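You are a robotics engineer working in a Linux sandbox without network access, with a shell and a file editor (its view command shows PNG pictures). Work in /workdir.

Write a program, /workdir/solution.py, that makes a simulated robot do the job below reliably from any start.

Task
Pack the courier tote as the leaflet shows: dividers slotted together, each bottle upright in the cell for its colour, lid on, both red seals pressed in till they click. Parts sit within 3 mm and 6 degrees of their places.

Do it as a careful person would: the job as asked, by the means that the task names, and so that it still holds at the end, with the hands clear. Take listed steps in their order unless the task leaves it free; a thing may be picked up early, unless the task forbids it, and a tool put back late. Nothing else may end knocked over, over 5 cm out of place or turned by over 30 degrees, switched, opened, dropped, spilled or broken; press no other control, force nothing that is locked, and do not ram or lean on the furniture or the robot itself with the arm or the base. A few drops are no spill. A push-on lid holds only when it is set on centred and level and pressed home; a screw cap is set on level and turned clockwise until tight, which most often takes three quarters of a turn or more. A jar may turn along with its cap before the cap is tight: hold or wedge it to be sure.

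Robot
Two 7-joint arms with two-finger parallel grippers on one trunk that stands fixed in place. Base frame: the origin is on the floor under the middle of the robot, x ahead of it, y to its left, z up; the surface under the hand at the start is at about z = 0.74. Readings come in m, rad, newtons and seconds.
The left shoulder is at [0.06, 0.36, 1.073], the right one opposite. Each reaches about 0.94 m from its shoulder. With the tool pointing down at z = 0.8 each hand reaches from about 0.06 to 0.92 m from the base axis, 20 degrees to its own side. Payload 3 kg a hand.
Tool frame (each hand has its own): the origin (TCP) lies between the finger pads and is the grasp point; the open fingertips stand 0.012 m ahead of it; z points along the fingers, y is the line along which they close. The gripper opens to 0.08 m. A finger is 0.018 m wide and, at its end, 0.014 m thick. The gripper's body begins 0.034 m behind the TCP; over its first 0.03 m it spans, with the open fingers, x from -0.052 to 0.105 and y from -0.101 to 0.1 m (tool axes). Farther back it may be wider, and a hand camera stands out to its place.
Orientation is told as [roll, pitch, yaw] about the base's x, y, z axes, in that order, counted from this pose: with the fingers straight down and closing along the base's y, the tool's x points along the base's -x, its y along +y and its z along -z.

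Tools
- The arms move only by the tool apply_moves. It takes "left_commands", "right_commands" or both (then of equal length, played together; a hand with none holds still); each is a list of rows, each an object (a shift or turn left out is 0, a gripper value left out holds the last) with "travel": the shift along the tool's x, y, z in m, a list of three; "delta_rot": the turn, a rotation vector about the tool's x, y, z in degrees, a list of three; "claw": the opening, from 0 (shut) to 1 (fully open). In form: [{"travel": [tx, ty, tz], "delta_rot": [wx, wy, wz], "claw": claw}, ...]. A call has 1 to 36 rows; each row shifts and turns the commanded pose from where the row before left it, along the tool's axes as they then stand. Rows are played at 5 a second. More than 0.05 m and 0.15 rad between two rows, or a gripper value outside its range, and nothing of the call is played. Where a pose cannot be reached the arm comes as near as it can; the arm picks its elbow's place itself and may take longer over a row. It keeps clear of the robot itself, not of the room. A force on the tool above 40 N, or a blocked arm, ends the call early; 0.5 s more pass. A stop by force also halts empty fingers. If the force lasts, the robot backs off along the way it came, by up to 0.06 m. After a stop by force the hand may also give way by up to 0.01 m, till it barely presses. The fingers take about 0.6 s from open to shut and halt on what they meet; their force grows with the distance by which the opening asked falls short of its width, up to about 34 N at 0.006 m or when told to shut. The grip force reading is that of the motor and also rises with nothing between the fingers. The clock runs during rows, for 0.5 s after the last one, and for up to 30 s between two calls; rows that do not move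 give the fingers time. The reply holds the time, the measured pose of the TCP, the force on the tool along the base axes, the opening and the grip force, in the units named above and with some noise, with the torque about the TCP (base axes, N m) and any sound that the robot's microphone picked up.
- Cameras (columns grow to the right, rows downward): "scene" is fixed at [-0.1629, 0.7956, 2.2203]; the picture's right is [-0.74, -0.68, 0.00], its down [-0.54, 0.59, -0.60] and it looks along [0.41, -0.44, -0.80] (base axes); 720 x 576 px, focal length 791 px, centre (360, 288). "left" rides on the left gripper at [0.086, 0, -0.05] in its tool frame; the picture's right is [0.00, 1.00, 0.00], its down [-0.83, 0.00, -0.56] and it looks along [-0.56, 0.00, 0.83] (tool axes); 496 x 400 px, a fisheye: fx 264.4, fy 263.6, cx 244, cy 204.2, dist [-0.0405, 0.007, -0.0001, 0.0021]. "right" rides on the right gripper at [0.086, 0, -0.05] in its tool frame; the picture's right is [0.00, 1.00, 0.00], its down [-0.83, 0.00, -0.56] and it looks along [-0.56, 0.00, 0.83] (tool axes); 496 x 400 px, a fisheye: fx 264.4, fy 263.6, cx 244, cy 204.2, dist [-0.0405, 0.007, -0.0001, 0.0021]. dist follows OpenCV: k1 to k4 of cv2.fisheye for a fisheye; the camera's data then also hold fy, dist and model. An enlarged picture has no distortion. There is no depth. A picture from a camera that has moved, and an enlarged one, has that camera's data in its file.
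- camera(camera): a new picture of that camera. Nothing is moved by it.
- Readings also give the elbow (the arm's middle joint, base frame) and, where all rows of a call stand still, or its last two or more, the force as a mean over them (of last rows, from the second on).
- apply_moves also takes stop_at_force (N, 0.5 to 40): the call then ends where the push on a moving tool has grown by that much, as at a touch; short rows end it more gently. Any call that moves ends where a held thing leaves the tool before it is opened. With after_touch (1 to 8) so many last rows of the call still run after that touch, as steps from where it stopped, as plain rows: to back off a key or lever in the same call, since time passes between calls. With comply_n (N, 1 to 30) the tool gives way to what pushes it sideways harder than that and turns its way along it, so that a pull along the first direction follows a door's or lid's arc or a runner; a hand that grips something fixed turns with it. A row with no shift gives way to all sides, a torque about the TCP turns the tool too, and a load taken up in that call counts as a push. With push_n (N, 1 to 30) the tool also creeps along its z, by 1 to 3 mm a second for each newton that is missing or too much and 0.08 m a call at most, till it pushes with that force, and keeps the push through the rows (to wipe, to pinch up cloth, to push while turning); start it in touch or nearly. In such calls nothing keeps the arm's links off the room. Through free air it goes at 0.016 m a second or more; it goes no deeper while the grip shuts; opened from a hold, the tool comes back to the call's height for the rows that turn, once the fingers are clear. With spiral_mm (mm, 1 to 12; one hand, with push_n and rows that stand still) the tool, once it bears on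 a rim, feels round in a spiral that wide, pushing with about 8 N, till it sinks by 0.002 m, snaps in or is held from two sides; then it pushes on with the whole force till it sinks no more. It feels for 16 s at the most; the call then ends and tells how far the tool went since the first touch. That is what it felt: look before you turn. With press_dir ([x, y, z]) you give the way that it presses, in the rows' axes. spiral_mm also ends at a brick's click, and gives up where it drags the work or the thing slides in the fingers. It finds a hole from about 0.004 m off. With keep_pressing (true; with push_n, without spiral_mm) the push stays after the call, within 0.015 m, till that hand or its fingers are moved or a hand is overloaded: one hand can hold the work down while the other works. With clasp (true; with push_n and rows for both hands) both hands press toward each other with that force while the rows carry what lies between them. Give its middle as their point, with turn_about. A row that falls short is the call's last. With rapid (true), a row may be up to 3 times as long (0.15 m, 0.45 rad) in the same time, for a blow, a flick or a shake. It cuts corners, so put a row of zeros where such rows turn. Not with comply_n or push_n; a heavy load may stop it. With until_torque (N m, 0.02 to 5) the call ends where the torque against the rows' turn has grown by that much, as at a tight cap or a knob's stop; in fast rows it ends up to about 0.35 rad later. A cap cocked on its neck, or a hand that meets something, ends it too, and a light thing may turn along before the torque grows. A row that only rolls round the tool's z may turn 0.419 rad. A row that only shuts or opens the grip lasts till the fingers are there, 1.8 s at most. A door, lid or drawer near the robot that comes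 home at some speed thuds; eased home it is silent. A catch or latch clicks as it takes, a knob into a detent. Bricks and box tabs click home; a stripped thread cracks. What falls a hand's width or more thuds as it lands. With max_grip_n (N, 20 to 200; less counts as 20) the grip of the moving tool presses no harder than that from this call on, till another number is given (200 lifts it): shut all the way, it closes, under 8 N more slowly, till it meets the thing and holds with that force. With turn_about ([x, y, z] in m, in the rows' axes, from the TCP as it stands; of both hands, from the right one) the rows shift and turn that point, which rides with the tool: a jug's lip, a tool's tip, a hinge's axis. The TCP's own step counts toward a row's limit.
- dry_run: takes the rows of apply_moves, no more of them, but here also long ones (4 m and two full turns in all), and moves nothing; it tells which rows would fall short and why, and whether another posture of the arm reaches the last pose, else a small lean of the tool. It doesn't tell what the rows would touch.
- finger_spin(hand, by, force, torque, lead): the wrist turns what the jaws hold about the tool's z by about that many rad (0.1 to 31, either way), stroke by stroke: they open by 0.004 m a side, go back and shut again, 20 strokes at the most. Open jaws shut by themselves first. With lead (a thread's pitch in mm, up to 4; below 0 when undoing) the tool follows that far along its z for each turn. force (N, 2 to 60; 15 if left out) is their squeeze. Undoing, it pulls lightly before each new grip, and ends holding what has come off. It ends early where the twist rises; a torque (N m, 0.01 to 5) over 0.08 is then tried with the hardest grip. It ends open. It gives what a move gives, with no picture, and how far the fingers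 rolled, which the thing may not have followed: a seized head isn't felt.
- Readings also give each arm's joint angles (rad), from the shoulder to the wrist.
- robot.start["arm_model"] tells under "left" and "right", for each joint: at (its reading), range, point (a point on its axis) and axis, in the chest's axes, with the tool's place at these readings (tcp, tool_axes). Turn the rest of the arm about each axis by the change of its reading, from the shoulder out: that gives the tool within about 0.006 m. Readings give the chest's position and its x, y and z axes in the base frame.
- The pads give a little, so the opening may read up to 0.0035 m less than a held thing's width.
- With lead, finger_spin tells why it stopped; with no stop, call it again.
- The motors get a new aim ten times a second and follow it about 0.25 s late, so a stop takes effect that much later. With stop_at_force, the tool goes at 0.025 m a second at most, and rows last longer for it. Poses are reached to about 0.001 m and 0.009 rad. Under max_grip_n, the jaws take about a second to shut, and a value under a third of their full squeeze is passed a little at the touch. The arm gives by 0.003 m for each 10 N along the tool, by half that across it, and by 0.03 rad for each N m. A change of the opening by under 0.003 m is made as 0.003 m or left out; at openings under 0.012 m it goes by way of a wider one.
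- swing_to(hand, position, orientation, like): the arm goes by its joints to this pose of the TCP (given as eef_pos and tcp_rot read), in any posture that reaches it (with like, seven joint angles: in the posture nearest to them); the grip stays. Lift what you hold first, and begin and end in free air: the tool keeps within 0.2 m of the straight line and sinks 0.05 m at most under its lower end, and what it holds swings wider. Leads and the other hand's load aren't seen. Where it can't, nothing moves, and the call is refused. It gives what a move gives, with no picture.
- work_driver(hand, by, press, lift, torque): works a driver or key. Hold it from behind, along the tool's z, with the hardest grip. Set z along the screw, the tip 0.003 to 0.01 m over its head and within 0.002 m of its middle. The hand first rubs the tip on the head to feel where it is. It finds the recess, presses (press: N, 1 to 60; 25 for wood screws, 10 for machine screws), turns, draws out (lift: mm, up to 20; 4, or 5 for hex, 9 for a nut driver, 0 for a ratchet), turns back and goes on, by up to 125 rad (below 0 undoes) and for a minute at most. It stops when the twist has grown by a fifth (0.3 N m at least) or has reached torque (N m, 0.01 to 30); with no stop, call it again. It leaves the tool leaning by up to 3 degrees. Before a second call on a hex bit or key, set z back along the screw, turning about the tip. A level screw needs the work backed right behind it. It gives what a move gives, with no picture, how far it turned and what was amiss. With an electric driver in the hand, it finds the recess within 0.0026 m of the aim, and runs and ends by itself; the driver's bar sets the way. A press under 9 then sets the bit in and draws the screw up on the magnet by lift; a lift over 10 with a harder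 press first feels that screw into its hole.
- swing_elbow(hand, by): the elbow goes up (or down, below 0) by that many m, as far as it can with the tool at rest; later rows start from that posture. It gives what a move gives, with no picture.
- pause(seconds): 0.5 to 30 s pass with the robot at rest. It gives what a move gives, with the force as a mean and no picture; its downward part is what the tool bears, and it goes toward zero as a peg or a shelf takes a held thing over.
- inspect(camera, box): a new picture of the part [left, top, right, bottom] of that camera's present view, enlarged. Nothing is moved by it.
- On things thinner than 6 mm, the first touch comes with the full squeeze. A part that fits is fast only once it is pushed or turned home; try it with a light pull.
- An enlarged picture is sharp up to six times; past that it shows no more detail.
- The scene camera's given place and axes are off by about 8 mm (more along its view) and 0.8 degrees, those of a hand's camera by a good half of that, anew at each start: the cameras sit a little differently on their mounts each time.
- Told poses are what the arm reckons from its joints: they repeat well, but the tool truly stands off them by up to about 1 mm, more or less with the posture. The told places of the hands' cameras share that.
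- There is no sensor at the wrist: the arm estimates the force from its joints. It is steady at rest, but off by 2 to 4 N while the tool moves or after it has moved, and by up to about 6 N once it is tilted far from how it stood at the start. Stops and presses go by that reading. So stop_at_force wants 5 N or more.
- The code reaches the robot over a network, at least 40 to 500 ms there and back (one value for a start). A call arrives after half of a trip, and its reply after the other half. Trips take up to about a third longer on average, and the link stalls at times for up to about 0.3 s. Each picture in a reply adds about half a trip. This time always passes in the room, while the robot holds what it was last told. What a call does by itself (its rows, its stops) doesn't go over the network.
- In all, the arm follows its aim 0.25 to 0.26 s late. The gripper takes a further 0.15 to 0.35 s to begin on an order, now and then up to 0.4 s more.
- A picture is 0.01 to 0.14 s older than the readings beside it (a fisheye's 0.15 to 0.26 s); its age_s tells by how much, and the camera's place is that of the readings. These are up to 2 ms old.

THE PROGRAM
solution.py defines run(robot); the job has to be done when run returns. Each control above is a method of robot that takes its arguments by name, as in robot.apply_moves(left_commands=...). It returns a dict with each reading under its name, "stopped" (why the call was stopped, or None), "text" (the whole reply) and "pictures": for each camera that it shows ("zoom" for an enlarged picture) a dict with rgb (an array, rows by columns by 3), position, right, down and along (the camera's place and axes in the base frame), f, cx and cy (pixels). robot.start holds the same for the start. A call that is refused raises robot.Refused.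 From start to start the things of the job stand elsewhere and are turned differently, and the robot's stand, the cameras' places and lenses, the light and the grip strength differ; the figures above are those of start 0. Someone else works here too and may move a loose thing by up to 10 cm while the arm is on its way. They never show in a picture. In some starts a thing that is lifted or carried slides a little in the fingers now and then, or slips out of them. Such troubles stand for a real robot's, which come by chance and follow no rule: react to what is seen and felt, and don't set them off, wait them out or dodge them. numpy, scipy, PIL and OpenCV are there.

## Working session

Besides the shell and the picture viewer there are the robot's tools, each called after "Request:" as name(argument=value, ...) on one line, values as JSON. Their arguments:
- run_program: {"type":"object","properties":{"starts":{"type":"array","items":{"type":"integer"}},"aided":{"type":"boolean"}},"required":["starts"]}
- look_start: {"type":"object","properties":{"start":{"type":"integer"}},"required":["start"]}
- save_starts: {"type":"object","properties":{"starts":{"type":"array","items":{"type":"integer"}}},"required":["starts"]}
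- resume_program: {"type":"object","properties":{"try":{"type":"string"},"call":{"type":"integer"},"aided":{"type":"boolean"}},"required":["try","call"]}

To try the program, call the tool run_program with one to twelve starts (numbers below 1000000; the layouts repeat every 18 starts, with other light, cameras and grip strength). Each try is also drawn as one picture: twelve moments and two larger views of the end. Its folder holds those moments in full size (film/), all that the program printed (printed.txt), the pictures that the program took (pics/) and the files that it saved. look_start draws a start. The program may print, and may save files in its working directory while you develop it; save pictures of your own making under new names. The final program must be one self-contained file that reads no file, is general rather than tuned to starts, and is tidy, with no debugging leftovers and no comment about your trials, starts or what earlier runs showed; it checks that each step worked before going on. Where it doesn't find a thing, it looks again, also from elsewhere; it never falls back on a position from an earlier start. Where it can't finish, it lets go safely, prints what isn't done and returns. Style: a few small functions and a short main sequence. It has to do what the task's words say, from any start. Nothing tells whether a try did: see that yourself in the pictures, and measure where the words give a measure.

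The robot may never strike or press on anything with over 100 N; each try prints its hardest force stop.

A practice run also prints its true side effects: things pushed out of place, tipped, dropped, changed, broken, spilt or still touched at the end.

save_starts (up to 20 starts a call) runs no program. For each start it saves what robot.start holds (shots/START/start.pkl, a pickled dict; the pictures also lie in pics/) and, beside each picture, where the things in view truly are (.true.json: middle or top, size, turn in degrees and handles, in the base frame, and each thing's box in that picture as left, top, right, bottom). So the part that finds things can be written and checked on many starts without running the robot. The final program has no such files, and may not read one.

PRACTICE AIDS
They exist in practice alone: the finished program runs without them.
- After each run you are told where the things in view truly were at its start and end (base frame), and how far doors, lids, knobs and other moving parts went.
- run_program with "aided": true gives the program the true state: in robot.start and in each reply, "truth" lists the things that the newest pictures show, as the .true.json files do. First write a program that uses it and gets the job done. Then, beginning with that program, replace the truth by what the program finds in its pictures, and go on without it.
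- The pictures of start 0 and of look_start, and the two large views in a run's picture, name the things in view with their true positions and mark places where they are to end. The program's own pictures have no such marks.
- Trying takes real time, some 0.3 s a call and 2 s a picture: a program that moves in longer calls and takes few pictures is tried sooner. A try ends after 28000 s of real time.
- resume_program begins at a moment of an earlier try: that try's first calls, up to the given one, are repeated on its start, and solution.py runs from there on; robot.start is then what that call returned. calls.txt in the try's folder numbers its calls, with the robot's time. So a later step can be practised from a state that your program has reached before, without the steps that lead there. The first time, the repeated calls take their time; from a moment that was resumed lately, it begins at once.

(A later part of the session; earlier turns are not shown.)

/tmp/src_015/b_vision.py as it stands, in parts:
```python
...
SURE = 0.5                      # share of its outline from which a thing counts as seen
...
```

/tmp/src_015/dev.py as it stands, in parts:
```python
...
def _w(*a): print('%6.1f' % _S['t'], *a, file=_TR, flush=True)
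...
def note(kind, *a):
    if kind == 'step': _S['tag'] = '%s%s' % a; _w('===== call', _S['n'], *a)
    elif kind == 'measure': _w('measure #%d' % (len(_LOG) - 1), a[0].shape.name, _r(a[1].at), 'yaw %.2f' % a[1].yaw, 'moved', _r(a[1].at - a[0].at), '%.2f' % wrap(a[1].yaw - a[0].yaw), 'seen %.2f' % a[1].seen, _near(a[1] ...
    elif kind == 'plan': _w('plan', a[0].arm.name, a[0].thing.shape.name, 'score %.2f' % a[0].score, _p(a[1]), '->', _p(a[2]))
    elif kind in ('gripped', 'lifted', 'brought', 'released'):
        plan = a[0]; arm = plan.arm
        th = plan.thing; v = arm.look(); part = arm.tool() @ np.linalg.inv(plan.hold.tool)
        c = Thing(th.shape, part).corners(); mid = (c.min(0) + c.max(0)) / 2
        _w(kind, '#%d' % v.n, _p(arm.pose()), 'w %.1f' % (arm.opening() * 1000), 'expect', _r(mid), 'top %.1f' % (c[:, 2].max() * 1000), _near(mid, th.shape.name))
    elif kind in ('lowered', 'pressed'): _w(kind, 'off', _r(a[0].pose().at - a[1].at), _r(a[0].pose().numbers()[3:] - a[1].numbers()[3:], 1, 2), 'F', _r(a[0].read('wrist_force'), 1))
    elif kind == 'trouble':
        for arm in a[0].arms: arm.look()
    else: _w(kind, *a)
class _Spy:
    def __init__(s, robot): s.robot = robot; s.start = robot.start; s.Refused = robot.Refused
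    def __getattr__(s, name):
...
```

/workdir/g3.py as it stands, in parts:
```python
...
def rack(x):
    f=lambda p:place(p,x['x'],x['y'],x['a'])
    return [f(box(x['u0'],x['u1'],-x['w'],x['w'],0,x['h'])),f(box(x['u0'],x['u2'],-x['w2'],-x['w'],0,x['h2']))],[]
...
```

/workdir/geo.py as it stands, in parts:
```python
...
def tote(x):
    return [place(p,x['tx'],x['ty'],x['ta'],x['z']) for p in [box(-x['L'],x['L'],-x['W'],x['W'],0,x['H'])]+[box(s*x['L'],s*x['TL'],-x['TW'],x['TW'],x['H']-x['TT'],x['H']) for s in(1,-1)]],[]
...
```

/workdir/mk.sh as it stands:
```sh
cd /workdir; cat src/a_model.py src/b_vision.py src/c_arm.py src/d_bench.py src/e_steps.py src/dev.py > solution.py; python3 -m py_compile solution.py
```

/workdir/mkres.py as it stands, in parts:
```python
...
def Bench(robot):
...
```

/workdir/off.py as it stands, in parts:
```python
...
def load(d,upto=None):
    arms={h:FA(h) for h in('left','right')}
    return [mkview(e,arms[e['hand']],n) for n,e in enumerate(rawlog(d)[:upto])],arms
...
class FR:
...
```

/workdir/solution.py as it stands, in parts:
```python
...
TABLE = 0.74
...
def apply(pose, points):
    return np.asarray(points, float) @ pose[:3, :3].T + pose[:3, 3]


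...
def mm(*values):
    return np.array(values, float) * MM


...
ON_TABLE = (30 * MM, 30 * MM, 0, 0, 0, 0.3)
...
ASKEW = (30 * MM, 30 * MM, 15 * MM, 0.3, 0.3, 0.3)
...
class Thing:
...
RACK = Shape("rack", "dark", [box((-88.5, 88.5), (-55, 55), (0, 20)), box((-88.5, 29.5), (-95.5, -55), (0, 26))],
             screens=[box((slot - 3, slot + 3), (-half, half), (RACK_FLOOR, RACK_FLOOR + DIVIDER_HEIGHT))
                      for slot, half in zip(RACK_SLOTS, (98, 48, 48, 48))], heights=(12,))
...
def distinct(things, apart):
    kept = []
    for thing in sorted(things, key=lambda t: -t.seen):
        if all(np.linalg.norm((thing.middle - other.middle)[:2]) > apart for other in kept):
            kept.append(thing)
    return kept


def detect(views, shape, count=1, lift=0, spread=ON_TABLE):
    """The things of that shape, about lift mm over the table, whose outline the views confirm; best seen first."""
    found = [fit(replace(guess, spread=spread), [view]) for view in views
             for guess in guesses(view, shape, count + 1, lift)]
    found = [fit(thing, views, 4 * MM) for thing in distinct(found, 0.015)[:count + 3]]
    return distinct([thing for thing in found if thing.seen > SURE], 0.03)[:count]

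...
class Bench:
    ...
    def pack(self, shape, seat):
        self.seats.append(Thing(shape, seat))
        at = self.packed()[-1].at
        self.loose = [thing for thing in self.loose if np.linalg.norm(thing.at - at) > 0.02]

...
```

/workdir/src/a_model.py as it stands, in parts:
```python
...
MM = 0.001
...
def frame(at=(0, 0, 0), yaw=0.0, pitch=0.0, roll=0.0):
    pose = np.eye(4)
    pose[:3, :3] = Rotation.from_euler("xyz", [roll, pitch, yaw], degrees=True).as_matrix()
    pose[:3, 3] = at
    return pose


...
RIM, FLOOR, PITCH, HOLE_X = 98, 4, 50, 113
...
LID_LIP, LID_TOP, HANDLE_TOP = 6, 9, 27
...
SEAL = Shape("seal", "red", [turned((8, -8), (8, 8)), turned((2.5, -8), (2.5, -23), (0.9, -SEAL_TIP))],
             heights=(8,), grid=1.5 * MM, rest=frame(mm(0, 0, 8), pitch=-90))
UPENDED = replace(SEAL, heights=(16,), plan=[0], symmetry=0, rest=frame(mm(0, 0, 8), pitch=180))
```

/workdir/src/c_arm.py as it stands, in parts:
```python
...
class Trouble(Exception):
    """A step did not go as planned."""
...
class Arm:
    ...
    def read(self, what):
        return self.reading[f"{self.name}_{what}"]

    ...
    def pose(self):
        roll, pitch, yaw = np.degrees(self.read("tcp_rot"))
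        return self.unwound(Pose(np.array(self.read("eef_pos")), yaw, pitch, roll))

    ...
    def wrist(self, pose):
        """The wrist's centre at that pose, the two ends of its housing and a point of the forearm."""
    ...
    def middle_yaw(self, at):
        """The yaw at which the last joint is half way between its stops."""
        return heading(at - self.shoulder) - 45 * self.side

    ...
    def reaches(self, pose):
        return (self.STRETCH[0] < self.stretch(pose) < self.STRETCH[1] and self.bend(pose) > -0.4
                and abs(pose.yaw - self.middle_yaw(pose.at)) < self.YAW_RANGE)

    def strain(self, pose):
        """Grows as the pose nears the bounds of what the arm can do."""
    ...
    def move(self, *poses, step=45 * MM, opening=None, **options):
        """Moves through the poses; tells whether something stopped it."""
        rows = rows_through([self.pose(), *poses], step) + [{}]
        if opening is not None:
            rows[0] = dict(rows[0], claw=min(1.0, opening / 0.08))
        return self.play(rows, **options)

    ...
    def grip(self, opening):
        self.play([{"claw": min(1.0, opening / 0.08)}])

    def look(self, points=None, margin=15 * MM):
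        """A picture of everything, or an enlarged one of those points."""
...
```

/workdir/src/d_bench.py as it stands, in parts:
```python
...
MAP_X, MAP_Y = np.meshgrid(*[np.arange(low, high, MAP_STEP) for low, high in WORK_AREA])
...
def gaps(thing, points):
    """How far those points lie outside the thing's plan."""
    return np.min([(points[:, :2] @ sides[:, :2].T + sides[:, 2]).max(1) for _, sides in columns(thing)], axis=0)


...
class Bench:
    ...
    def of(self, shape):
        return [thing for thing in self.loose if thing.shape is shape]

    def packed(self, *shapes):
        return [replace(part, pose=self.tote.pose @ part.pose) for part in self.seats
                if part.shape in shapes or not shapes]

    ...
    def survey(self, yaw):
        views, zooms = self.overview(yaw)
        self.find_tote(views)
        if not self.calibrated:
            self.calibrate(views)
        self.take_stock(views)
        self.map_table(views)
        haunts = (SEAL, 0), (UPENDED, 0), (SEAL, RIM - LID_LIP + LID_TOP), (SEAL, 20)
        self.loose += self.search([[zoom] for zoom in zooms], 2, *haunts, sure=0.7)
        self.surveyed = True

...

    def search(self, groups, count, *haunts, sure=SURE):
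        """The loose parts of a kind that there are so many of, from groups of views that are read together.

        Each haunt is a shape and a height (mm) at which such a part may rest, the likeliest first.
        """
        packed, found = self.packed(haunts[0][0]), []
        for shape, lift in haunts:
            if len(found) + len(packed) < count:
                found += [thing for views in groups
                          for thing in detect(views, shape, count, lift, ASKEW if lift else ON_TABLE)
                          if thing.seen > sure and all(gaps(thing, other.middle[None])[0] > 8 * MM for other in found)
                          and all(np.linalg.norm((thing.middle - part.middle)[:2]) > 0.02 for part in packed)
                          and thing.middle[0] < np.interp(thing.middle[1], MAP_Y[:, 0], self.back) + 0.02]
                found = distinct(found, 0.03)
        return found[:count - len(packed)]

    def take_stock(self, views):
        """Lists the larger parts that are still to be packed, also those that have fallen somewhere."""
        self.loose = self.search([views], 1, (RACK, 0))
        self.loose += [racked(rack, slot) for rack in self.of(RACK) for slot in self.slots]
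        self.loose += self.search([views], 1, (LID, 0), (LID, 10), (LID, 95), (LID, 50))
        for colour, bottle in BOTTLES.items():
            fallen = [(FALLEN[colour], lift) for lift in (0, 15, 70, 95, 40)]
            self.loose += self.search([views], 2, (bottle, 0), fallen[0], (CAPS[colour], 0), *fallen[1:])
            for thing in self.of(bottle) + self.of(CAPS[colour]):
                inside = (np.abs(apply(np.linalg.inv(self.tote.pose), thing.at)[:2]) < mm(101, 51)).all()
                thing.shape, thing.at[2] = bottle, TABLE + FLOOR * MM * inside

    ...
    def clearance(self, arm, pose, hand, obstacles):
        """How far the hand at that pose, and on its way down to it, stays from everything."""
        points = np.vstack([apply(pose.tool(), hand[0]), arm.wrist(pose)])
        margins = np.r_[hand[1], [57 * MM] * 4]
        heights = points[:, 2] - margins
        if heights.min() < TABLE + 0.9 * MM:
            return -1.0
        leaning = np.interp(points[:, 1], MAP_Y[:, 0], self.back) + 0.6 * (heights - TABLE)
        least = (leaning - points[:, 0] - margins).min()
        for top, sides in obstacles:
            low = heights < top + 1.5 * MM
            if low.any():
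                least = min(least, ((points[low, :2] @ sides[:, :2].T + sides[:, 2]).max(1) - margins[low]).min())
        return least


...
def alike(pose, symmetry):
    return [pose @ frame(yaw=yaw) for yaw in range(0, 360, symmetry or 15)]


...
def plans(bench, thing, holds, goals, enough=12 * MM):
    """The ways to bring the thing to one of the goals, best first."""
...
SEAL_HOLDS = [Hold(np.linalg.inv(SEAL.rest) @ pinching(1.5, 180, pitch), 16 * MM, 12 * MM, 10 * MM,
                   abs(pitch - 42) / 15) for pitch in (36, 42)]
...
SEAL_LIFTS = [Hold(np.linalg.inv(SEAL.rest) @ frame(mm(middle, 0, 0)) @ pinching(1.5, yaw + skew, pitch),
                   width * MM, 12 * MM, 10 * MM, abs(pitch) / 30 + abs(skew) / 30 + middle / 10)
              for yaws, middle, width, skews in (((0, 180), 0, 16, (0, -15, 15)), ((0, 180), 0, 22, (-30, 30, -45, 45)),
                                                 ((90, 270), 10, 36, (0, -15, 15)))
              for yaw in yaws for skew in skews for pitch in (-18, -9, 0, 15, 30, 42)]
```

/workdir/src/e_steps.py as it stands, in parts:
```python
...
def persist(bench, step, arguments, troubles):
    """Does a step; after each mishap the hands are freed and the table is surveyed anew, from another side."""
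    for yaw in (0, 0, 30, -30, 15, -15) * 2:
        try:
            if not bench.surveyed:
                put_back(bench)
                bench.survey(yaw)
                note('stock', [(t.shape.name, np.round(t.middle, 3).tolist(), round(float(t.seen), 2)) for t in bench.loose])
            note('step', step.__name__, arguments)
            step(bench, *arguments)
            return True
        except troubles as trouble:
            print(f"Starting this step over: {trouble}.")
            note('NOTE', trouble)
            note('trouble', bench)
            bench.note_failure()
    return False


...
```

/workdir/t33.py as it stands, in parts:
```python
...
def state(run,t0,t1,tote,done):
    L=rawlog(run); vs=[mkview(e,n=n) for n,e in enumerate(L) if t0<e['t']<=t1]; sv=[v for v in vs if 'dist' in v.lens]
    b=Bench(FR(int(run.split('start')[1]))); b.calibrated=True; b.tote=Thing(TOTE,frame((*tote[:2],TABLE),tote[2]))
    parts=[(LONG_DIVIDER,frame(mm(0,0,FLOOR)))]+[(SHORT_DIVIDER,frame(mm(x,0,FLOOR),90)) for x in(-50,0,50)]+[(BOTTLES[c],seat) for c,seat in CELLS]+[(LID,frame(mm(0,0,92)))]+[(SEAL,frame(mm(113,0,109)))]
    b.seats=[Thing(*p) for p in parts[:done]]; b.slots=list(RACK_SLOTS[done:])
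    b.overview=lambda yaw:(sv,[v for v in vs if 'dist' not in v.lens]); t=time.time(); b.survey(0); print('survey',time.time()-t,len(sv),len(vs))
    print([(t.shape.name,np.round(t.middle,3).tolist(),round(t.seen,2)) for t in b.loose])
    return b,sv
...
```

```bash
cd /workdir; cut -c1-220 runs/018_start36/trace.txt
```

```text
1137.4 joints right [0.6, -0.2, -0.5, 2.3, -0.1, 1.3, 0.2]
1142.8 joints right [0.4, 0.7, -0.5, 1.1, 0.3, 1.6, -0.1]
1148.4 joints right [0.9, 0.1, -0.3, 1.9, 0.1, 1.3, 0.6]
1152.1 joints right [1.0, 0.3, -0.3, 1.7, 0.1, 1.1, 0.7]
1158.8 joints right [0.8, 0.3, -0.2, 2.0, -0.3, 0.9, -1.4]
1169.0 joints left [0.1, -0.2, 0.0, 2.3, 0.0, 1.3, 0.1]
1175.1 joints left [0.0, 0.6, -0.0, 1.1, 0.0, 1.6, 0.0]
1179.3 joints left [0.4, 0.6, 0.1, 1.2, -0.0, 1.5, 0.4]
1182.9 joints left [0.4, 0.1, 0.1, 2.0, -0.0, 1.0, 0.6]
1186.6 joints left [0.5, 0.1, 0.2, 2.3, 0.3, 0.9, 1.1]
1192.2 joints left [0.4, -0.2, 0.1, 2.5, -0.1, 1.0, -0.4]
1197.6 joints left [0.4, 0.1, 0.1, 2.2, -0.4, 0.7, -1.7]
1199.0 stock [('rack', [0.633, 0.338, 0.753], 1.02), ('seal', [0.325, -0.602, 0.748], 0.93)]
1199.0 ===== call 56 press_seal (-113,)
1212.1 joints left [0.4, -0.0, 0.2, 2.2, 0.0, 1.0, -0.0]
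1213.5 measure #27 lid [503.2, 56.3, 832.0] yaw 124.35 moved [-0.2, -0.3, 0.0] -0.00 seen 1.00 TRUE tote lid [504.0, 56.0, 845.0] yaw -56.0 tilt 0 z [0.832, 0.859]
1213.5 plan right seal score 3.10 [317.1, -601.6, 756.4] y-3.0 p30.0 r0.0 -> [413.1, -178.9, 756.4] y45.0 p30.0 r0.0
1226.3 joints right [0.1, 0.3, -0.6, 2.4, -0.1, 1.0, -0.5]
1227.6 measure #28 seal [316.7, -601.6, 748.0] yaw -2.11 moved [1.1, -0.1, 0.0] 0.86 seen 0.87 TRUE red seal [326.0, -602.0, 748.0] yaw -86.0 tilt 91 z [0.739, 0.757]
1234.6 measure #29 seal [316.7, -601.9, 748.0] yaw -1.51 moved [-0.0, -0.3, 0.0] 0.60 seen 0.92 TRUE red seal [326.0, -602.0, 748.0] yaw -86.0 tilt 91 z [0.739, 0.757]
1241.0 gripped #30 [318.1, -602.1, 756.5] y-1.3 p29.8 r0.2 w 14.8 expect [326.6, -602.0, 748.0] top 756.0 TRUE red seal [326.0, -602.0, 748.0] yaw -86.0 tilt 91 z [0.739, 0.757]
1248.7 joints right [0.7, 0.4, -0.2, 2.4, -0.1, 0.9, -0.2]
1250.0 brought #31 [413.3, -179.7, 804.5] y45.0 p30.2 r0.0 w 14.8 expect [416.8, -176.2, 796.0] top 804.1 TRUE red seal [419.0, -174.0, 796.0] yaw -43.0 tilt 90 z [0.787, 0.805]
1256.1   call 81 apply_moves stopped: stopped in row 5 (right hand): the force on the tool changed by as much as was asked; the commanded pose now l []
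1256.1 lowered off [-0.2, -0.3, -0.3] [-0.14, 0.11, -0.4] F [1.1, -1.8, 0.8]
1259.2 plan left seal score 4.10 [410.6, -181.4, 756.4] y-135.0 p42.0 r0.0 -> [572.5, -30.6, 859.0] y-130.7 p-48.0 r0.0
1268.4 joints left [0.7, 0.0, -0.1, 2.1, 0.0, 1.0, -1.7]
1269.7 measure #32 lid [503.0, 56.5, 832.0] yaw 124.43 moved [-0.2, 0.2, 0.0] 0.08 seen 0.96 TRUE tote lid [504.0, 56.0, 845.0] yaw -56.0 tilt 0 z [0.832, 0.859]
1273.2 joints left [1.3, 0.9, 0.0, 1.4, -0.6, 1.3, -0.8]
1274.6 measure #33 seal [410.3, -180.6, 748.0] yaw 44.81 moved [-1.7, -0.6, 0.0] -0.19 seen 0.80 TRUE red seal [418.0, -174.0, 748.0] yaw -41.0 tilt 91 z [0.739, 0.757]
1280.8 measure #34 seal [410.3, -180.6, 748.0] yaw 44.81 moved [-0.0, 0.0, 0.0] 0.00 seen 0.40 TRUE red seal [338.0, -223.0, 748.0] yaw -50.0 tilt 91 z [0.738, 0.758]
1280.8 NOTE the seal is not where it was
1292.0 joints right [0.4, -0.2, -0.3, 2.3, -0.0, 1.3, 0.2]
1298.9 joints right [0.3, 0.7, -0.3, 1.1, 0.2, 1.6, -0.0]
1304.1 joints right [0.7, 0.1, -0.1, 1.9, 0.1, 1.3, 0.6]
1307.8 joints right [0.8, 0.3, -0.1, 1.7, 0.0, 1.1, 0.7]
1314.0 joints right [0.6, 0.3, 0.0, 2.0, -0.3, 0.9, -1.4]
1323.5 joints left [0.6, -0.2, -0.4, 2.3, -0.1, 1.3, 0.2]
1329.6 joints left [0.3, 0.7, -0.5, 1.1, 0.3, 1.6, -0.1]
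1333.7 joints left [0.7, 0.6, -0.4, 1.2, 0.3, 1.5, 0.3]
1337.7 joints left [0.9, 0.1, -0.4, 2.0, 0.0, 1.0, 0.5]
1341.4 joints left [1.0, 0.1, -0.3, 2.2, 0.3, 0.9, 1.1]
1347.0 joints left [1.0, -0.2, -0.4, 2.5, -0.2, 1.1, -0.3]
1352.5 joints left [0.9, 0.2, -0.4, 2.2, -0.3, 0.7, -1.8]
1353.9 stock [('rack', [0.633, 0.338, 0.753], 0.99), ('seal', [0.336, -0.226, 0.748], 0.93)]
1353.9 ===== call 153 press_seal (-113,)
1366.8 joints left [0.9, -0.0, -0.3, 2.2, -0.0, 1.0, 0.0]
1368.1 measure #64 lid [503.0, 56.2, 832.0] yaw 124.33 moved [-0.3, -0.2, 0.0] -0.04 seen 1.00 TRUE tote lid [504.0, 56.0, 845.0] yaw -56.0 tilt 0 z [0.832, 0.859]
1368.1 plan left seal score 4.40 [328.9, -230.5, 756.4] y-142.0 p42.0 r0.0 -> [572.3, -30.7, 859.0] y-130.7 p-48.0 r0.0
1368.1   dry left hand would fall short: row 3, 4, 5 (row 3: the arm would meet the other arm; short by 0.012 m and 0.07 rad; another posture of the arm reaches th
1368.1 plan left seal score 3.98 [329.1, -230.4, 756.5] y-142.0 p36.0 r-0.0 -> [573.8, -32.3, 858.8] y-145.7 p-54.0 r0.0
1372.8 joints left [0.9, 0.0, -0.3, 2.1, 0.0, 1.0, -2.0]
1374.1 measure #65 lid [503.1, 56.4, 832.0] yaw 124.51 moved [0.0, 0.2, 0.0] 0.17 seen 0.96 TRUE tote lid [504.0, 56.0, 845.0] yaw -56.0 tilt 0 z [0.832, 0.859]
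1378.7   call 162 SHORT left  row 10 (row 10: the arm would meet the other arm; short by 0.042 m and 0.07 rad) [0.712, 0.702, 0.803, 1.567, -0.944, 1.501, -0.728]
1378.7 joints left [0.7, 0.7, 0.8, 1.6, -0.9, 1.5, -0.7]
1383.5 NOTE it found no way there; nothing moved
1391.0 joints right [0.1, -0.2, 0.0, 2.3, 0.1, 1.2, 0.6]
1395.8 joints right [0.1, 0.6, -0.0, 1.1, 0.1, 1.5, 0.6]
1401.0 joints right [0.4, 0.1, 0.2, 2.0, 0.2, 1.2, 1.1]
1404.4 joints right [0.5, 0.2, 0.2, 1.8, -0.1, 1.1, 1.3]
1412.3 joints right [0.1, 0.3, 0.4, 2.1, -0.5, 0.8, -1.8]
1422.2 joints left [-0.4, -0.3, 0.5, 2.3, 0.2, 1.2, 0.5]
1426.6 joints left [-0.3, 0.7, 0.5, 1.1, -0.2, 1.5, 0.7]
1431.4 joints left [0.1, 0.7, 0.5, 1.1, -0.3, 1.5, 1.1]
1436.5 joints left [-0.0, 0.0, 0.6, 2.1, -0.0, 1.0, 1.1]
1440.4 joints left [-0.0, 0.1, 0.6, 2.4, 0.6, 0.8, 1.2]
1445.8 joints left [-0.1, -0.2, 0.5, 2.5, 0.1, 1.1, -0.1]
1451.3 joints left [-0.1, 0.2, 0.6, 2.1, -0.5, 1.0, -1.2]
1452.7 stock [('rack', [0.633, 0.338, 0.753], 1.0), ('seal', [0.336, -0.226, 0.748], 0.94)]
1452.7 ===== call 219 press_seal (-113,)
1465.2 joints left [-0.0, -0.0, 0.6, 2.2, 0.0, 1.0, -0.0]
1466.5 measure #94 lid [503.3, 56.3, 832.0] yaw 124.33 moved [-0.0, -0.2, 0.0] -0.04 seen 0.99 TRUE tote lid [504.0, 56.0, 845.0] yaw -56.0 tilt 0 z [0.832, 0.859]
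1466.5 plan left seal score 3.40 [328.7, -230.6, 756.4] y-142.2 p42.0 r0.0 -> [572.5, -30.6, 859.0] y-130.7 p-48.0 r0.0
1466.5   dry left hand would fall short: row 3, 4, 5 (row 3: the arm would meet the other arm; short by 0.03 m and 0.175 rad; another posture of the arm reaches th
1466.5 plan left seal score 2.98 [328.9, -230.4, 756.5] y-142.2 p36.0 r-0.0 -> [574.0, -32.2, 858.8] y-145.7 p-54.0 r0.0
1466.5   dry left hand would fall short: row 3, 4, 5 (row 3: the arm would meet the other arm; short by 0.014 m and 0.087 rad; another posture of the arm reaches t
1466.5 plan left seal score 4.14 [330.3, -229.3, 753.5] y-142.2 p0.0 r0.0 -> [700.0, 108.0, 753.5] y45.0 p0.0 r0.0
1481.3 joints left [0.5, 0.7, 0.8, 1.8, -0.6, 0.9, -1.0]
1482.7 measure #95 seal [330.0, -229.3, 748.0] yaw 37.69 moved [-0.2, 0.0, 0.0] -0.16 seen 0.97 TRUE red seal [338.0, -223.0, 748.0] yaw -50.0 tilt 91 z [0.738, 0.758]
1488.9 measure #96 seal [330.4, -229.3, 748.0] yaw 38.28 moved [0.3, -0.0, 0.0] 0.59 seen 0.97 TRUE red seal [338.0, -223.0, 748.0] yaw -50.0 tilt 91 z [0.738, 0.758]
1495.3 gripped #97 [330.3, -229.7, 753.3] y-142.0 p0.0 r0.0 w 14.4 expect [336.2, -226.2, 748.0] top 756.0 TRUE red seal [338.0, -223.0, 748.0] yaw -50.0 tilt 91 z [0.738, 0.758]
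1505.9 joints left [0.2, 0.8, 0.1, 1.6, -0.1, 0.7, 1.2]
1507.2 brought #98 [699.3, 108.3, 801.7] y45.0 p0.1 r-0.3 w 14.4 expect [694.5, 103.5, 796.4] top 804.4 TRUE red seal [692.0, 101.0, 796.0] yaw 138.0 tilt 91 z [0.786, 0.806]
1513.2 lowered off [-0.1, -0.1, 0.4] [0.03, 0.11, -0.29] F [1.1, -0.8, 3.8]
1516.5 plan left seal score 3.62 [701.4, 109.4, 756.4] y45.0 p42.0 r0.0 -> [572.5, -30.6, 859.0] y-130.7 p-48.0 r0.0
1523.0 joints left [-0.1, 0.0, 0.6, 2.1, -0.0, 1.0, -1.7]
1524.4 measure #99 lid [502.9, 56.6, 832.0] yaw 124.44 moved [-0.4, 0.3, 0.0] 0.11 seen 0.96 TRUE tote lid [504.0, 56.0, 845.0] yaw -56.0 tilt 0 z [0.832, 0.859]
1530.9 joints left [0.0, 1.0, 0.2, 1.1, 0.2, 1.4, 0.9]
1532.3 measure #100 seal [697.0, 109.8, 748.0] yaw -135.50 moved [-3.0, 1.8, 0.0] -0.50 seen 0.97 TRUE red seal [690.0, 103.0, 748.0] yaw -50.0 tilt 91 z [0.739, 0.757]
1538.0 measure #101 seal [697.0, 109.8, 748.0] yaw -135.55 moved [-0.0, -0.0, 0.0] -0.05 seen 0.95 TRUE red seal [690.0, 103.0, 748.0] yaw -50.0 tilt 91 z [0.739, 0.757]
1544.4 gripped #102 [698.7, 111.0, 756.3] y44.6 p42.2 r-0.1 w 14.8 expect [692.6, 105.0, 747.9] top 755.9 TRUE red seal [690.0, 103.0, 748.0] yaw -51.0 tilt 91 z [0.739, 0.757]
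1554.7 joints left [-0.4, 1.1, 1.1, 1.7, -0.1, 1.0, -1.8]
1556.0 brought #103 [571.9, -29.2, 898.2] y-130.7 p-47.6 r0.0 w 14.8 expect [566.4, -35.6, 886.1] top 904.1 TRUE red seal [567.0, -35.0, 887.0] yaw -138.0 tilt 1 z [0.869, 0.905]
1556.0 slide 1.0 [-0.5 -0.9  0.8] 1.0185185185185186
1562.9 lowered off [0.1, 0.0, 0.0] [0.33, 0.22, 0.0] F [0.3, -1.2, 0.9]
1570.4 joints left [-0.7, -0.1, 1.2, 2.2, 0.2, 1.0, -0.1]
1571.7 measure #105 lid [503.3, 56.5, 832.0] yaw 124.33 moved [0.4, -0.1, 0.0] -0.11 seen 0.98 TRUE tote lid [504.0, 56.0, 845.0] yaw -56.0 tilt 0 z [0.832, 0.859]
1574.1 joints left [-0.1, 0.7, 0.9, 1.8, -0.6, 1.0, 0.4]
1581.2   call 281 apply_moves stopped: stopped in row 13 (left hand): the force on the tool changed by as much as was asked; the commanded pose now l []
1581.2 pressed off [1.0, -0.8, 2.1] [-0.22, 0.0, -0.11] F [1.0, 0.2, 1.3]
1582.8 pushed 22 [ 0.5685 -0.0379  0.8706] [-2.9, 3.0, 20.7]
1584.3   call 283 apply_moves stopped: None ['heard: snap']
1584.3 pushed 26 [ 0.5689 -0.0384  0.8696] [-4.4, 4.7, 25.7]
```

```bash
cd /workdir && cat > t35.py <<'E'
import re,glob,ast,collections,numpy as np
S=collections.defaultdict(list); per=collections.defaultdict(list)
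for f in sorted(glob.glob('runs/01[145]*/trace.txt')):
    g=None
    for l in open(f):
        m=re.search(r'(\S+) (gripped|brought) #\d+ (\[.*?\]) .*? top (\S+) TRUE (.*?) (\[.*?\]) .* z (\[.*\])',l)
        if m:
            name=m[5].split()[-1]; d=ast.literal_eval(m[7])[1]*1000-float(m[4])
            if m[2]=='gripped': g=(name,d,float(m[1]))
            elif g and g[0]==name:
                S[name].append(round(d-g[1]))
                if d-g[1]<-2.2 and name!='seal': per[f[5:16]].append((name,round(d-g[1])))
                g=None
        if 'left the tool' in l and g: S[g[0]+' OUT'].append(round(float(l.split()[0])-g[2])); per[f[5:16]].append((g[0],'OUT')); g=None
for k,v in S.items(): print(k,sorted(collections.Counter(v).items()))
for k,v in per.items(): print(k,v)
E
python3 t35.py
```

```text
divider [(-7, 1), (-6, 2), (-5, 1), (-4, 4), (-3, 1), (-1, 6), (0, 123), (1, 6)]
bottle [(-13, 1), (-12, 1), (-7, 3), (-6, 1), (-5, 1), (-4, 5), (-3, 1), (-2, 7), (-1, 12), (0, 189), (1, 53)]
bottle OUT [(1, 1), (2, 3), (3, 9), (4, 7), (5, 2), (6, 2)]
lid [(-9, 1), (-6, 1), (-4, 1), (-1, 1), (0, 11), (1, 16), (2, 1)]
seal [(-7, 1), (-6, 3), (-5, 3), (-4, 19), (-3, 16), (-2, 12), (-1, 20), (0, 42), (1, 15), (2, 1)]
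lid OUT [(3, 1)]
seal OUT [(9, 1), (21, 1)]
011_start20 [('bottle', 'OUT'), ('bottle', 'OUT'), ('bottle', -7)]
011_start23 [('bottle', -2), ('bottle', 'OUT')]
011_start24 [('divider', -4)]
011_start25 [('bottle', 'OUT')]
011_start26 [('bottle', -7)]
011_start29 [('lid', 'OUT')]
011_start30 [('bottle', 'OUT')]
011_start34 [('lid', -6)]
011_start35 [('bottle', 'OUT'), ('bottle', 'OUT'), ('bottle', 'OUT'), ('bottle', -5)]
014_start24 [('bottle', 'OUT')]
014_start29 [('divider', -6), ('bottle', -4)]
014_start37 [('divider', -4), ('bottle', 'OUT'), ('bottle', 'OUT')]
014_start40 [('bottle', 'OUT'), ('bottle', 'OUT'), ('bottle', 'OUT'), ('bottle', 'OUT'), ('lid', -4)]
014_start44 [('bottle', 'OUT')]
014_start49 [('bottle', -4)]
014_start51 [('bottle', 'OUT')]
015_start20 [('divider', -5), ('bottle', -4)]
015_start24 [('bottle', -4)]
015_start30 [('divider', -4)]
015_start36 [('seal', 'OUT')]
015_start37 [('divider', -7), ('bottle', 'OUT'), ('bottle', -13), ('lid', -9)]
015_start40 [('divider', -3), ('bottle', 'OUT'), ('bottle', -4), ('bottle', -6), ('seal', 'OUT')]
015_start44 [('divider', -6), ('bottle', 'OUT'), ('bottle', 'OUT'), ('bottle', -7)]
015_start51 [('bottle', 'OUT'), ('bottle', 'OUT'), ('bottle', -12)]
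015_start52 [('divider', -4), ('bottle', 'OUT'), ('bottle', -3)]
```

```bash
cd /workdir && python3 - <<'E'
def sub(p,a,b):
    s=open(p).read(); assert s.count(a)==1,(p,a,s.count(a)); open(p,'w').write(s.replace(a,b))
sub('src/c_arm.py','''                and abs(pose.yaw - self.middle_yaw(pose.at)) < self.YAW_RANGE)
''','''                and abs(pose.yaw - self.middle_yaw(pose.at)) < self.YAW_RANGE
                and np.linalg.norm((self.wrist(pose)[0] - self.other.shoulder)[:2]) > 0.25)
''')
sub('src/dev.py','''        for arm in a[0].arms: arm.look()
''','''        for arm in a[0].arms: arm.look()
        b = a[0]; pack = lambda t: (next((k + (':' + c if c else '') for k, v in globals().items() for c, s in (v.items() if isinstance(v, dict) and k.isupper() else [('', v)]) if s is t.shape), None), t.pose, t.seen, t.spread is ASKEW)
        if b.tote: _pk.dump(([pack(t) for t in [b.tote] + b.loose], [pack(t) for t in b.seats], b.room, b.back, b.slots), open('bench%d.pkl' % _S['t'], 'wb'))
''')
E
cat >> off.py <<'E'
def loadbench(path):
    L,S,room,back,slots=pickle.load(open(path,'rb')); b=Bench(FR(int(path.split('start')[1].split('/')[0])))
    def un(n,pose,seen,ask):
        k,_,c=n.partition(':'); return Thing(globals()[k][c] if c else globals()[k],pose,seen,ASKEW if ask else ON_TABLE)
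    b.tote,*b.loose=[un(*t) for t in L]; b.seats=[un(*t) for t in S]; b.room,b.back,b.slots=room,back,slots; b.calibrated=True
    return b
E
cat > x_seal.py <<'E'
_DROPS=[(-60,25,0.03),(0,66,0.05),(-100,-25,0.02),(-20,-12,0.04),(-135,0,0.05)]
_afs=allow_for_slide
def allow_for_slide(plan):
    if not _DROPS: return _afs(plan)
    x,y,h=_DROPS.pop(0); b=_B[0]; arm=plan.arm
    shift=apply(b.tote.pose,mm(x,y,0))-plan.goal[:3,3]; shift[2]=h-0.01
    arm.move(replace(arm.pose(),at=arm.pose().at+shift)); arm.grip(0.05); _w('##### dropped',x,y,h); b.plan=None
    raise Trouble('test drop')
_B=[]
def _prepare(b): _B.append(b)
E
python3 mkres.py 015_start36 14 x_seal.py && sed -i 's/(0, 0, 30, -30, 15, -15) \* 2/(0, 0, 30, -30, 15, -15) * 3/' solution.py
```

```text
(no output)
```

Request:
resume_program(try="015_start36", call=683, aided=true)

```text
start 36: the program ran to its end; ended at 3159 s after 1359 calls; force stops 0; side effects: none; picture: runs/019_start36/film.png
truly, at the start (base frame, m): courier tote middle [0.504, 0.058, 0.789], turned 124.0 degrees; long divider middle [0.7, 0.357, 0.775], turned -91.0 degrees; short divider middle [0.568, 0.359, 0.775], turned -91.0 degrees; short divider middle [0.612, 0.359, 0.775], turned -91.0 degrees; short divider middle [0.656, 0.358, 0.775], turned -91.0 degrees; green bottle middle [0.761, -0.162, 0.783], turned -43.0 degrees; green bottle middle [0.687, -0.119, 0.783], turned 79.0 degrees; orange bottle middle [0.46, -0.136, 0.783], turned 110.0 degrees; orange bottle middle [0.611, -0.15, 0.783], turned 118.0 degrees; purple bottle middle [0.537, -0.293, 0.783], turned 177.0 degrees; purple bottle middle [0.681, -0.051, 0.783], turned 117.0 degrees; pink bottle middle [0.645, -0.224, 0.783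], turned 145.0 degrees; pink bottle middle [0.538, -0.195, 0.783], turned 147.0 degrees; tote lid middle [0.755, 0.12, 0.753], turned -90.0 degrees; red seal middle [0.742, 0.415, 0.748], turned -89.0 degrees; red seal middle [0.482, 0.365, 0.748], turned 134.0 degrees
truly, at the end (base frame, m): courier tote middle [0.503, 0.057, 0.789], turned 124.0 degrees; tote lid middle [0.504, 0.056, 0.845], turned -56.0 degrees; red seal middle [0.44, 0.15, 0.84], turned 51.0 degrees; red seal middle [0.552, 0.051, 0.849], turned -28.0 degrees; guide spool middle [0.56, -0.71, 0.766], turned -90.0 degrees; unwinder base middle [0.61, -0.55, 0.795], turned -90.0 degrees; green bush middle [0.55, -0.39, 0.746], turned -90.0 degrees; narrow label roll middle [0.67, -0.73, 0.76], turned -90.0 degrees; red brake ring middle [0.73, -0.6, 0.745], turned -90.0 degrees
Starting this step over: the seal is not where it was.
Starting this step over: test drop.
Starting this step over: no hand can bring the seal to its place.
Starting this step over: no hand can bring the seal to its place.
Starting this step over: the hand met something on its way to the seal.
Starting this step over: no hand can bring the seal to its place.
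Starting this step over: the seal is not where it was.
Starting this step over: no hand can bring the seal to its place.
Starting this step over: no hand can bring the seal to its place.
Starting this step over: the seal is not where it was.
Starting this step over: no hand can bring the seal to its place.
Starting this step over: no hand can bring the seal to its place.
Starting this step over: no hand can bring the seal to its place.
Starting this step over: no hand can bring the seal to its place.
Starting this step over: no hand can bring the seal to its place.
Starting this step over: no hand can bring the seal to its place.
Starting this step over: no hand can bring the seal to its place.
Starting this step over: no hand can bring the seal to its place.
Not done: seal
sim 3159 s, cpu 458 s, 1359 calls, 743 views
```

```bash
cd /workdir; grep -v joints runs/019_start36/trace.txt | cut -c1-220 | sed -n 20,85p; ls runs/019_start36
```

```text
1387.1 measure #65 seal [331.1, -229.3, 748.0] yaw 37.72 moved [-0.1, 0.0, 0.0] -0.11 seen 0.98 TRUE red seal [339.0, -223.0, 748.0] yaw -50.0 tilt 91 z [0.738, 0.758]
1393.2 gripped #66 [330.8, -228.8, 753.3] y-142.5 p0.1 r-0.3 w 14.8 expect [336.5, -225.6, 748.1] top 756.1 TRUE red seal [339.0, -223.0, 749.0] yaw -47.0 tilt 91 z [0.739, 0.758]
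1405.0 brought #67 [700.7, 107.9, 804.1] y44.6 p-0.1 r0.1 w 14.4 expect [696.1, 103.5, 798.9] top 806.9 TRUE red seal [692.0, 99.0, 800.0] yaw 140.0 tilt 91 z [0.79, 0.809]
1411.4 lowered off [0.3, -0.1, -0.5] [0.21, -0.17, 0.11] F [1.1, 0.3, 3.5]
1414.7 plan left seal score 3.62 [701.4, 109.4, 756.4] y45.0 p42.0 r0.0 -> [572.4, -30.6, 859.0] y-130.7 p-48.0 r0.0
1422.5 measure #68 lid [503.1, 56.4, 832.0] yaw 124.42 moved [-0.1, 0.1, 0.0] 0.08 seen 0.96 TRUE tote lid [504.0, 56.0, 845.0] yaw -56.0 tilt 0 z [0.832, 0.859]
1430.4 measure #69 seal [697.8, 105.9, 748.0] yaw -134.93 moved [-2.2, -2.1, 0.0] 0.07 seen 0.97 TRUE red seal [691.0, 99.0, 748.0] yaw 140.0 tilt 91 z [0.739, 0.757]
1436.2 measure #70 seal [697.9, 105.9, 748.0] yaw -134.37 moved [0.1, 0.1, 0.0] 0.56 seen 0.94 TRUE red seal [691.0, 99.0, 748.0] yaw 140.0 tilt 91 z [0.739, 0.757]
1442.6 gripped #71 [698.7, 107.4, 755.9] y46.0 p42.1 r0.2 w 14.8 expect [693.2, 101.6, 748.1] top 756.1 TRUE red seal [691.0, 100.0, 749.0] yaw 138.0 tilt 91 z [0.739, 0.759]
1454.1 brought #72 [572.2, -30.7, 897.2] y-130.8 p-47.8 r0.1 w 14.8 expect [567.1, -36.6, 885.6] top 903.6 TRUE red seal [568.0, -35.0, 886.0] yaw -112.0 tilt 1 z [0.868, 0.904]
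1457.2 ##### dropped -60 25 0.03
1457.2 NOTE test drop
1533.4 stock [('rack', [0.633, 0.338, 0.753], 0.99), ('seal', [0.553, 0.05, 0.839], 0.93)]
1533.4 ===== call 270 press_seal (-113,)
1554.9 measure #113 lid [503.1, 56.5, 832.0] yaw 124.33 moved [-0.3, 0.0, 0.0] -0.05 seen 0.98 TRUE tote lid [504.0, 56.0, 845.0] yaw -56.0 tilt 0 z [0.832, 0.859]
1554.9 NOTE no hand can bring the seal to its place
1635.3 stock [('rack', [0.633, 0.339, 0.753], 0.98), ('seal', [0.548, 0.048, 0.847], 0.93)]
1635.3 ===== call 339 press_seal (-113,)
1657.5 measure #153 lid [503.3, 56.3, 832.0] yaw 124.34 moved [-0.0, -0.1, 0.0] -0.03 seen 0.99 TRUE tote lid [504.0, 56.0, 845.0] yaw -56.0 tilt 0 z [0.832, 0.859]
1657.5 NOTE no hand can bring the seal to its place
1743.8 stock [('rack', [0.633, 0.338, 0.753], 1.0), ('seal', [0.55, 0.049, 0.847], 0.9)]
1743.8 ===== call 409 press_seal (-113,)
1762.8 measure #194 lid [503.3, 56.4, 832.0] yaw 124.34 moved [-0.1, -0.1, 0.0] -0.05 seen 0.99 TRUE tote lid [504.0, 56.0, 845.0] yaw -56.0 tilt 0 z [0.832, 0.859]
1762.8 plan left seal score 0.93 [551.9, 51.1, 856.0] y-17.5 p10.5 r-2.0 -> [410.6, -190.4, 756.4] y-165.0 p30.0 r0.0
1767.5 measure #195 seal [546.6, 42.1, 848.8] yaw 58.95 moved [-1.4, 0.2, 1.8] 0.21 seen 0.95 TRUE red seal [552.0, 51.0, 849.0] yaw -28.0 tilt 91 z [0.84, 0.858]
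1773.6 measure #196 seal [546.4, 42.1, 849.2] yaw 58.21 moved [-0.3, 0.0, 0.3] -0.74 seen 0.86 TRUE red seal [552.0, 51.0, 849.0] yaw -28.0 tilt 91 z [0.84, 0.858]
1777.2   call 422 apply_moves stopped: stopped in row 3 (left hand): the force on the tool changed by as much as was asked; the commanded pose now li []
1777.2 NOTE the hand met something on its way to the seal
1820.6 swung right [0.082, -0.457, -0.667, 2.525, -0.328, 1.011, -0.353]
1855.5 stock [('rack', [0.633, 0.338, 0.753], 0.97), ('seal', [0.554, 0.05, 0.838], 0.93)]
1855.5 ===== call 493 press_seal (-113,)
1876.7 measure #238 lid [503.3, 56.1, 832.0] yaw 124.35 moved [-0.1, -0.3, 0.0] -0.01 seen 0.99 TRUE tote lid [504.0, 56.0, 845.0] yaw -56.0 tilt 0 z [0.832, 0.859]
1876.7 NOTE no hand can bring the seal to its place
1957.4 stock [('rack', [0.633, 0.338, 0.753], 1.08), ('seal', [0.604, -0.475, 0.907], 0.96)]
1957.4 ===== call 562 press_seal (-113,)
1978.1 measure #278 lid [503.2, 56.2, 832.0] yaw 124.34 moved [-0.2, -0.3, 0.0] -0.03 seen 0.99 TRUE tote lid [504.0, 56.0, 845.0] yaw -56.0 tilt 0 z [0.832, 0.859]
1978.1 plan right seal score 4.03 [603.2, -476.2, 915.3] y-29.9 p41.8 r-0.9 -> [700.0, -132.0, 753.5] y135.0 p0.0 r0.0
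1991.7 measure #279 seal [599.9, -474.4, 911.2] yaw -29.93 moved [0.0, 0.0, 0.0] 0.00 seen 0.00 TRUE red seal [552.0, 51.0, 849.0] yaw -28.0 tilt 91 z [0.84, 0.859]
1991.7 NOTE the seal is not where it was
2058.6 stock [('rack', [0.633, 0.338, 0.753], 1.09), ('seal', [0.552, 0.049, 0.842], 0.95)]
2058.6 ===== call 635 press_seal (-113,)
2079.5 measure #319 lid [503.3, 56.4, 832.0] yaw 124.37 moved [-0.1, -0.1, 0.0] 0.00 seen 0.99 TRUE tote lid [504.0, 56.0, 845.0] yaw -56.0 tilt 0 z [0.832, 0.859]
2079.5 NOTE no hand can bring the seal to its place
2162.3 stock [('rack', [0.633, 0.338, 0.753], 0.97), ('seal', [0.553, 0.05, 0.84], 0.91)]
2162.3 ===== call 707 press_seal (-113,)
2181.9 measure #362 lid [503.5, 56.5, 832.0] yaw 124.35 moved [0.1, 0.1, 0.0] -0.05 seen 0.99 TRUE tote lid [504.0, 56.0, 845.0] yaw -56.0 tilt 0 z [0.832, 0.859]
2181.9 NOTE no hand can bring the seal to its place
2260.8 stock [('rack', [0.633, 0.338, 0.753], 0.98), ('seal', [0.713, -0.481, 0.939], 0.96)]
2260.8 ===== call 776 press_seal (-113,)
2281.9 measure #402 lid [503.2, 56.2, 832.0] yaw 124.35 moved [-0.1, -0.3, 0.0] -0.05 seen 0.98 TRUE tote lid [504.0, 56.0, 845.0] yaw -56.0 tilt 0 z [0.832, 0.859]
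2281.9 plan right seal score 2.57 [717.0, -488.4, 938.3] y117.0 p-15.7 r11.8 -> [462.0, -228.0, 756.4] y0.0 p42.0 r0.0
2293.6 measure #403 seal [712.9, -483.7, 932.2] yaw 102.76 moved [0.0, 0.0, 0.0] 0.00 seen 0.00 TRUE red seal [552.0, 51.0, 849.0] yaw -28.0 tilt 91 z [0.84, 0.859]
2293.6 NOTE the seal is not where it was
2363.5 stock [('rack', [0.633, 0.338, 0.753], 0.98), ('seal', [0.548, 0.048, 0.846], 0.93)]
2363.5 ===== call 850 press_seal (-113,)
2385.2 measure #444 lid [503.2, 56.3, 832.0] yaw 124.35 moved [-0.2, -0.1, 0.0] -0.06 seen 0.99 TRUE tote lid [504.0, 56.0, 845.0] yaw -56.0 tilt 0 z [0.832, 0.859]
2385.2 NOTE no hand can bring the seal to its place
2442.4 swung right [0.084, -0.456, -0.668, 2.524, -0.328, 1.012, -0.356]
2477.1 stock [('rack', [0.633, 0.338, 0.753], 1.0), ('seal', [0.554, 0.049, 0.838], 0.93)]
2477.1 ===== call 924 press_seal (-113,)
2499.2 measure #488 lid [503.5, 56.2, 832.0] yaw 124.34 moved [0.1, -0.2, 0.0] -0.01 seen 0.99 TRUE tote lid [504.0, 56.0, 845.0] yaw -56.0 tilt 0 z [0.832, 0.859]
2499.2 NOTE no hand can bring the seal to its place
2580.3 stock [('rack', [0.633, 0.338, 0.753], 1.07), ('seal', [0.552, 0.049, 0.842], 0.95)]
2580.3 ===== call 994 press_seal (-113,)
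2602.4 measure #529 lid [503.0, 56.0, 832.0] yaw 124.34 moved [-0.4, -0.4, 0.0] -0.03 seen 0.99 TRUE tote lid [504.0, 56.0, 845.0] yaw -56.0 tilt 0 z [0.832, 0.859]
2602.4 NOTE no hand can bring the seal to its place
bench1280.pkl
bench1460.pkl
bench1568.pkl
bench1674.pkl
bench1780.pkl
bench1890.pkl
bench1993.pkl
bench2090.pkl
bench2193.pkl
bench2295.pkl
bench2400.pkl
bench2512.pkl
bench2615.pkl
bench2723.pkl
bench2834.pkl
bench2935.pkl
bench3052.pkl
bench3155.pkl
calls.txt
film
film.png
log.pkl
pics
printed.txt
solution.py
trace.txt
```

```bash
cd /workdir && python3 - <<'E'
def sub(p,a,b):
    s=open(p).read(); assert s.count(a)==1,(p,a,s.count(a)); open(p,'w').write(s.replace(a,b))
d='src/d_bench.py'
sub(d,'''        haunts = (SEAL, 0), (UPENDED, 0), (SEAL, RIM - LID_LIP + LID_TOP), (SEAL, 20)
        self.loose += self.search([[zoom] for zoom in zooms], 2, *haunts, sure=0.7)
''','''        haunts = [(shape, lift) for lift in (0, RIM - LID_LIP + LID_TOP, 20, 26, 10) for shape in (SEAL, UPENDED)]
        self.loose += self.search([[zoom] for zoom in zooms], 2, *haunts, sure=0.7, aloft=ON_TABLE)
''')
sub(d,"*haunts, sure=SURE):","*haunts, sure=SURE, aloft=ASKEW):")
sub(d,"ASKEW if lift else ON_TABLE)","aloft if lift else ON_TABLE)")
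sub(d,"low = heights < top + 1.5 * MM","low = heights < top + 0.9 * MM")
E
cat > t36.py <<'E'
from t33 import *
T=[float(l.split()[0]) for l in open('runs/019_start36/trace.txt') if ' stock ' in l or 'NOTE' in l]
S=[float(l.split()[0]) for l in open('runs/019_start36/trace.txt') if ' stock ' in l]
for t1 in S[2:9]:
    t0=max(t for t in T if t<t1)+5
    b,sv=state('019_start36',t0,t1,(0.503,0.056,124),14)
    goals=alike(b.tote.pose@frame(mm(-113,0,117)),0)
    print([round(p.score,1) for s in b.of(SEAL) for p in plans(b,s,SEAL_HOLDS,goals,6*MM)],[round(p.score,1) for s in b.of(SEAL) for p in plans(b,s,SEAL_LIFTS,[s.pose])][:4])
E
python3 t36.py
```

```text
survey 13.256805896759033 12 38
[('rack', [0.633, 0.338, 0.753], np.float64(0.99)), ('seal', [0.55, 0.049, 0.849], np.float64(0.87))]
[] [np.float64(3.3), np.float64(3.1), np.float64(3.0), np.float64(3.0)]
survey 13.846192121505737 13 38
[('rack', [0.633, 0.339, 0.753], np.float64(0.98)), ('seal', [0.549, 0.049, 0.849], np.float64(0.9))]
[] [np.float64(3.3), np.float64(3.1), np.float64(3.0), np.float64(2.8)]
survey 13.855099201202393 13 39
[('rack', [0.633, 0.338, 0.753], np.float64(1.0)), ('seal', [0.549, 0.049, 0.849], np.float64(0.9))]
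[] [np.float64(3.3), np.float64(3.1), np.float64(2.9), np.float64(2.8)]
survey 13.714524269104004 12 39
[('rack', [0.633, 0.338, 0.753], np.float64(0.97)), ('seal', [0.549, 0.049, 0.849], np.float64(0.89))]
[] [np.float64(3.3), np.float64(3.1), np.float64(2.9), np.float64(2.8)]
survey 12.744240999221802 13 38
[('rack', [0.633, 0.338, 0.753], np.float64(1.08)), ('seal', [0.549, 0.049, 0.849], np.float64(0.89))]
[] [np.float64(3.3), np.float64(3.1), np.float64(3.0), np.float64(2.8)]
survey 12.186009883880615 12 37
[('rack', [0.633, 0.338, 0.753], np.float64(1.09)), ('seal', [0.549, 0.049, 0.849], np.float64(0.9))]
[] [np.float64(3.3), np.float64(3.1), np.float64(3.0), np.float64(2.8)]
survey 14.042788982391357 13 41
[('rack', [0.633, 0.338, 0.753], np.float64(0.97)), ('seal', [0.549, 0.049, 0.849], np.float64(0.87))]
[] [np.float64(3.3), np.float64(3.1), np.float64(3.0), np.float64(2.9)]
```

```bash
cd /workdir && python3 - <<'E'
def sub(p,a,b):
    s=open(p).read(); assert s.count(a)==1,(p,a,s.count(a)); open(p,'w').write(s.replace(a,b))
d='src/d_bench.py'
sub(d,"LID_TOP, 20, 26, 10)","LID_TOP, 20)")
s=open(d).read(); i=s.index("        packed, found = self.packed(haunts[0][0]), []"); j=s.index("    def take_stock")
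s=s[:i]+'''        packed, found = self.packed(haunts[0][0]), []
        for shape, lift in haunts:
            if len(found) + len(packed) < count:
                found += [thing for views in groups
                          for thing in detect(views, shape, count, lift, aloft if lift else ON_TABLE)
                          if thing.seen > sure and self.possible(thing, found, packed)]
                found = distinct(found, 0.03)
        return found[:count - len(packed)]

    def possible(self, thing, found, packed):
        """Whether the thing is none of those others, nor a picture on a leaflet, nor inside the rack."""
        middle = thing.middle
        solids = found + self.of(RACK) * int(middle[2] < TABLE + 0.02)
        return (all(gaps(thing, other.middle[None])[0] > 8 * MM for other in found)
                and all(gaps(other, middle[None])[0] > 0 for other in solids)
                and all(np.linalg.norm((middle - part.middle)[:2]) > 0.02 for part in packed)
                and middle[0] < np.interp(middle[1], MAP_Y[:, 0], self.back) + 0.02)

'''+s[j:]
s=s.replace('''        solids = found + self.of(RACK) * int(middle[2] < TABLE + 0.02)
''','').replace("all(gaps(other, middle[None])[0] > 0 for other in solids)","all(gaps(rack, middle[None])[0] > 0 or middle[2] > TABLE + 0.02 for rack in self.of(RACK))")
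s=s.replace('''        self.loose = self.search([views], 1, (RACK, 0))
''','''        self.loose = []
        self.loose += self.search([views], 1, (RACK, 0))
''')
open(d,'w').write(s)
E
python3 mkres.py 015_start36 14 x_seal.py && sed -i 's/(0, 0, 30, -30, 15, -15) \* 2/(0, 0, 30, -30, 15, -15) * 3/' solution.py; python3 t36.py | head -3
```

```text
survey 13.357166767120361 12 38
[('rack', [0.633, 0.338, 0.753], np.float64(0.99)), ('seal', [0.55, 0.049, 0.849], np.float64(0.87))]
[] [np.float64(3.3), np.float64(3.1), np.float64(3.0), np.float64(3.0)]
```

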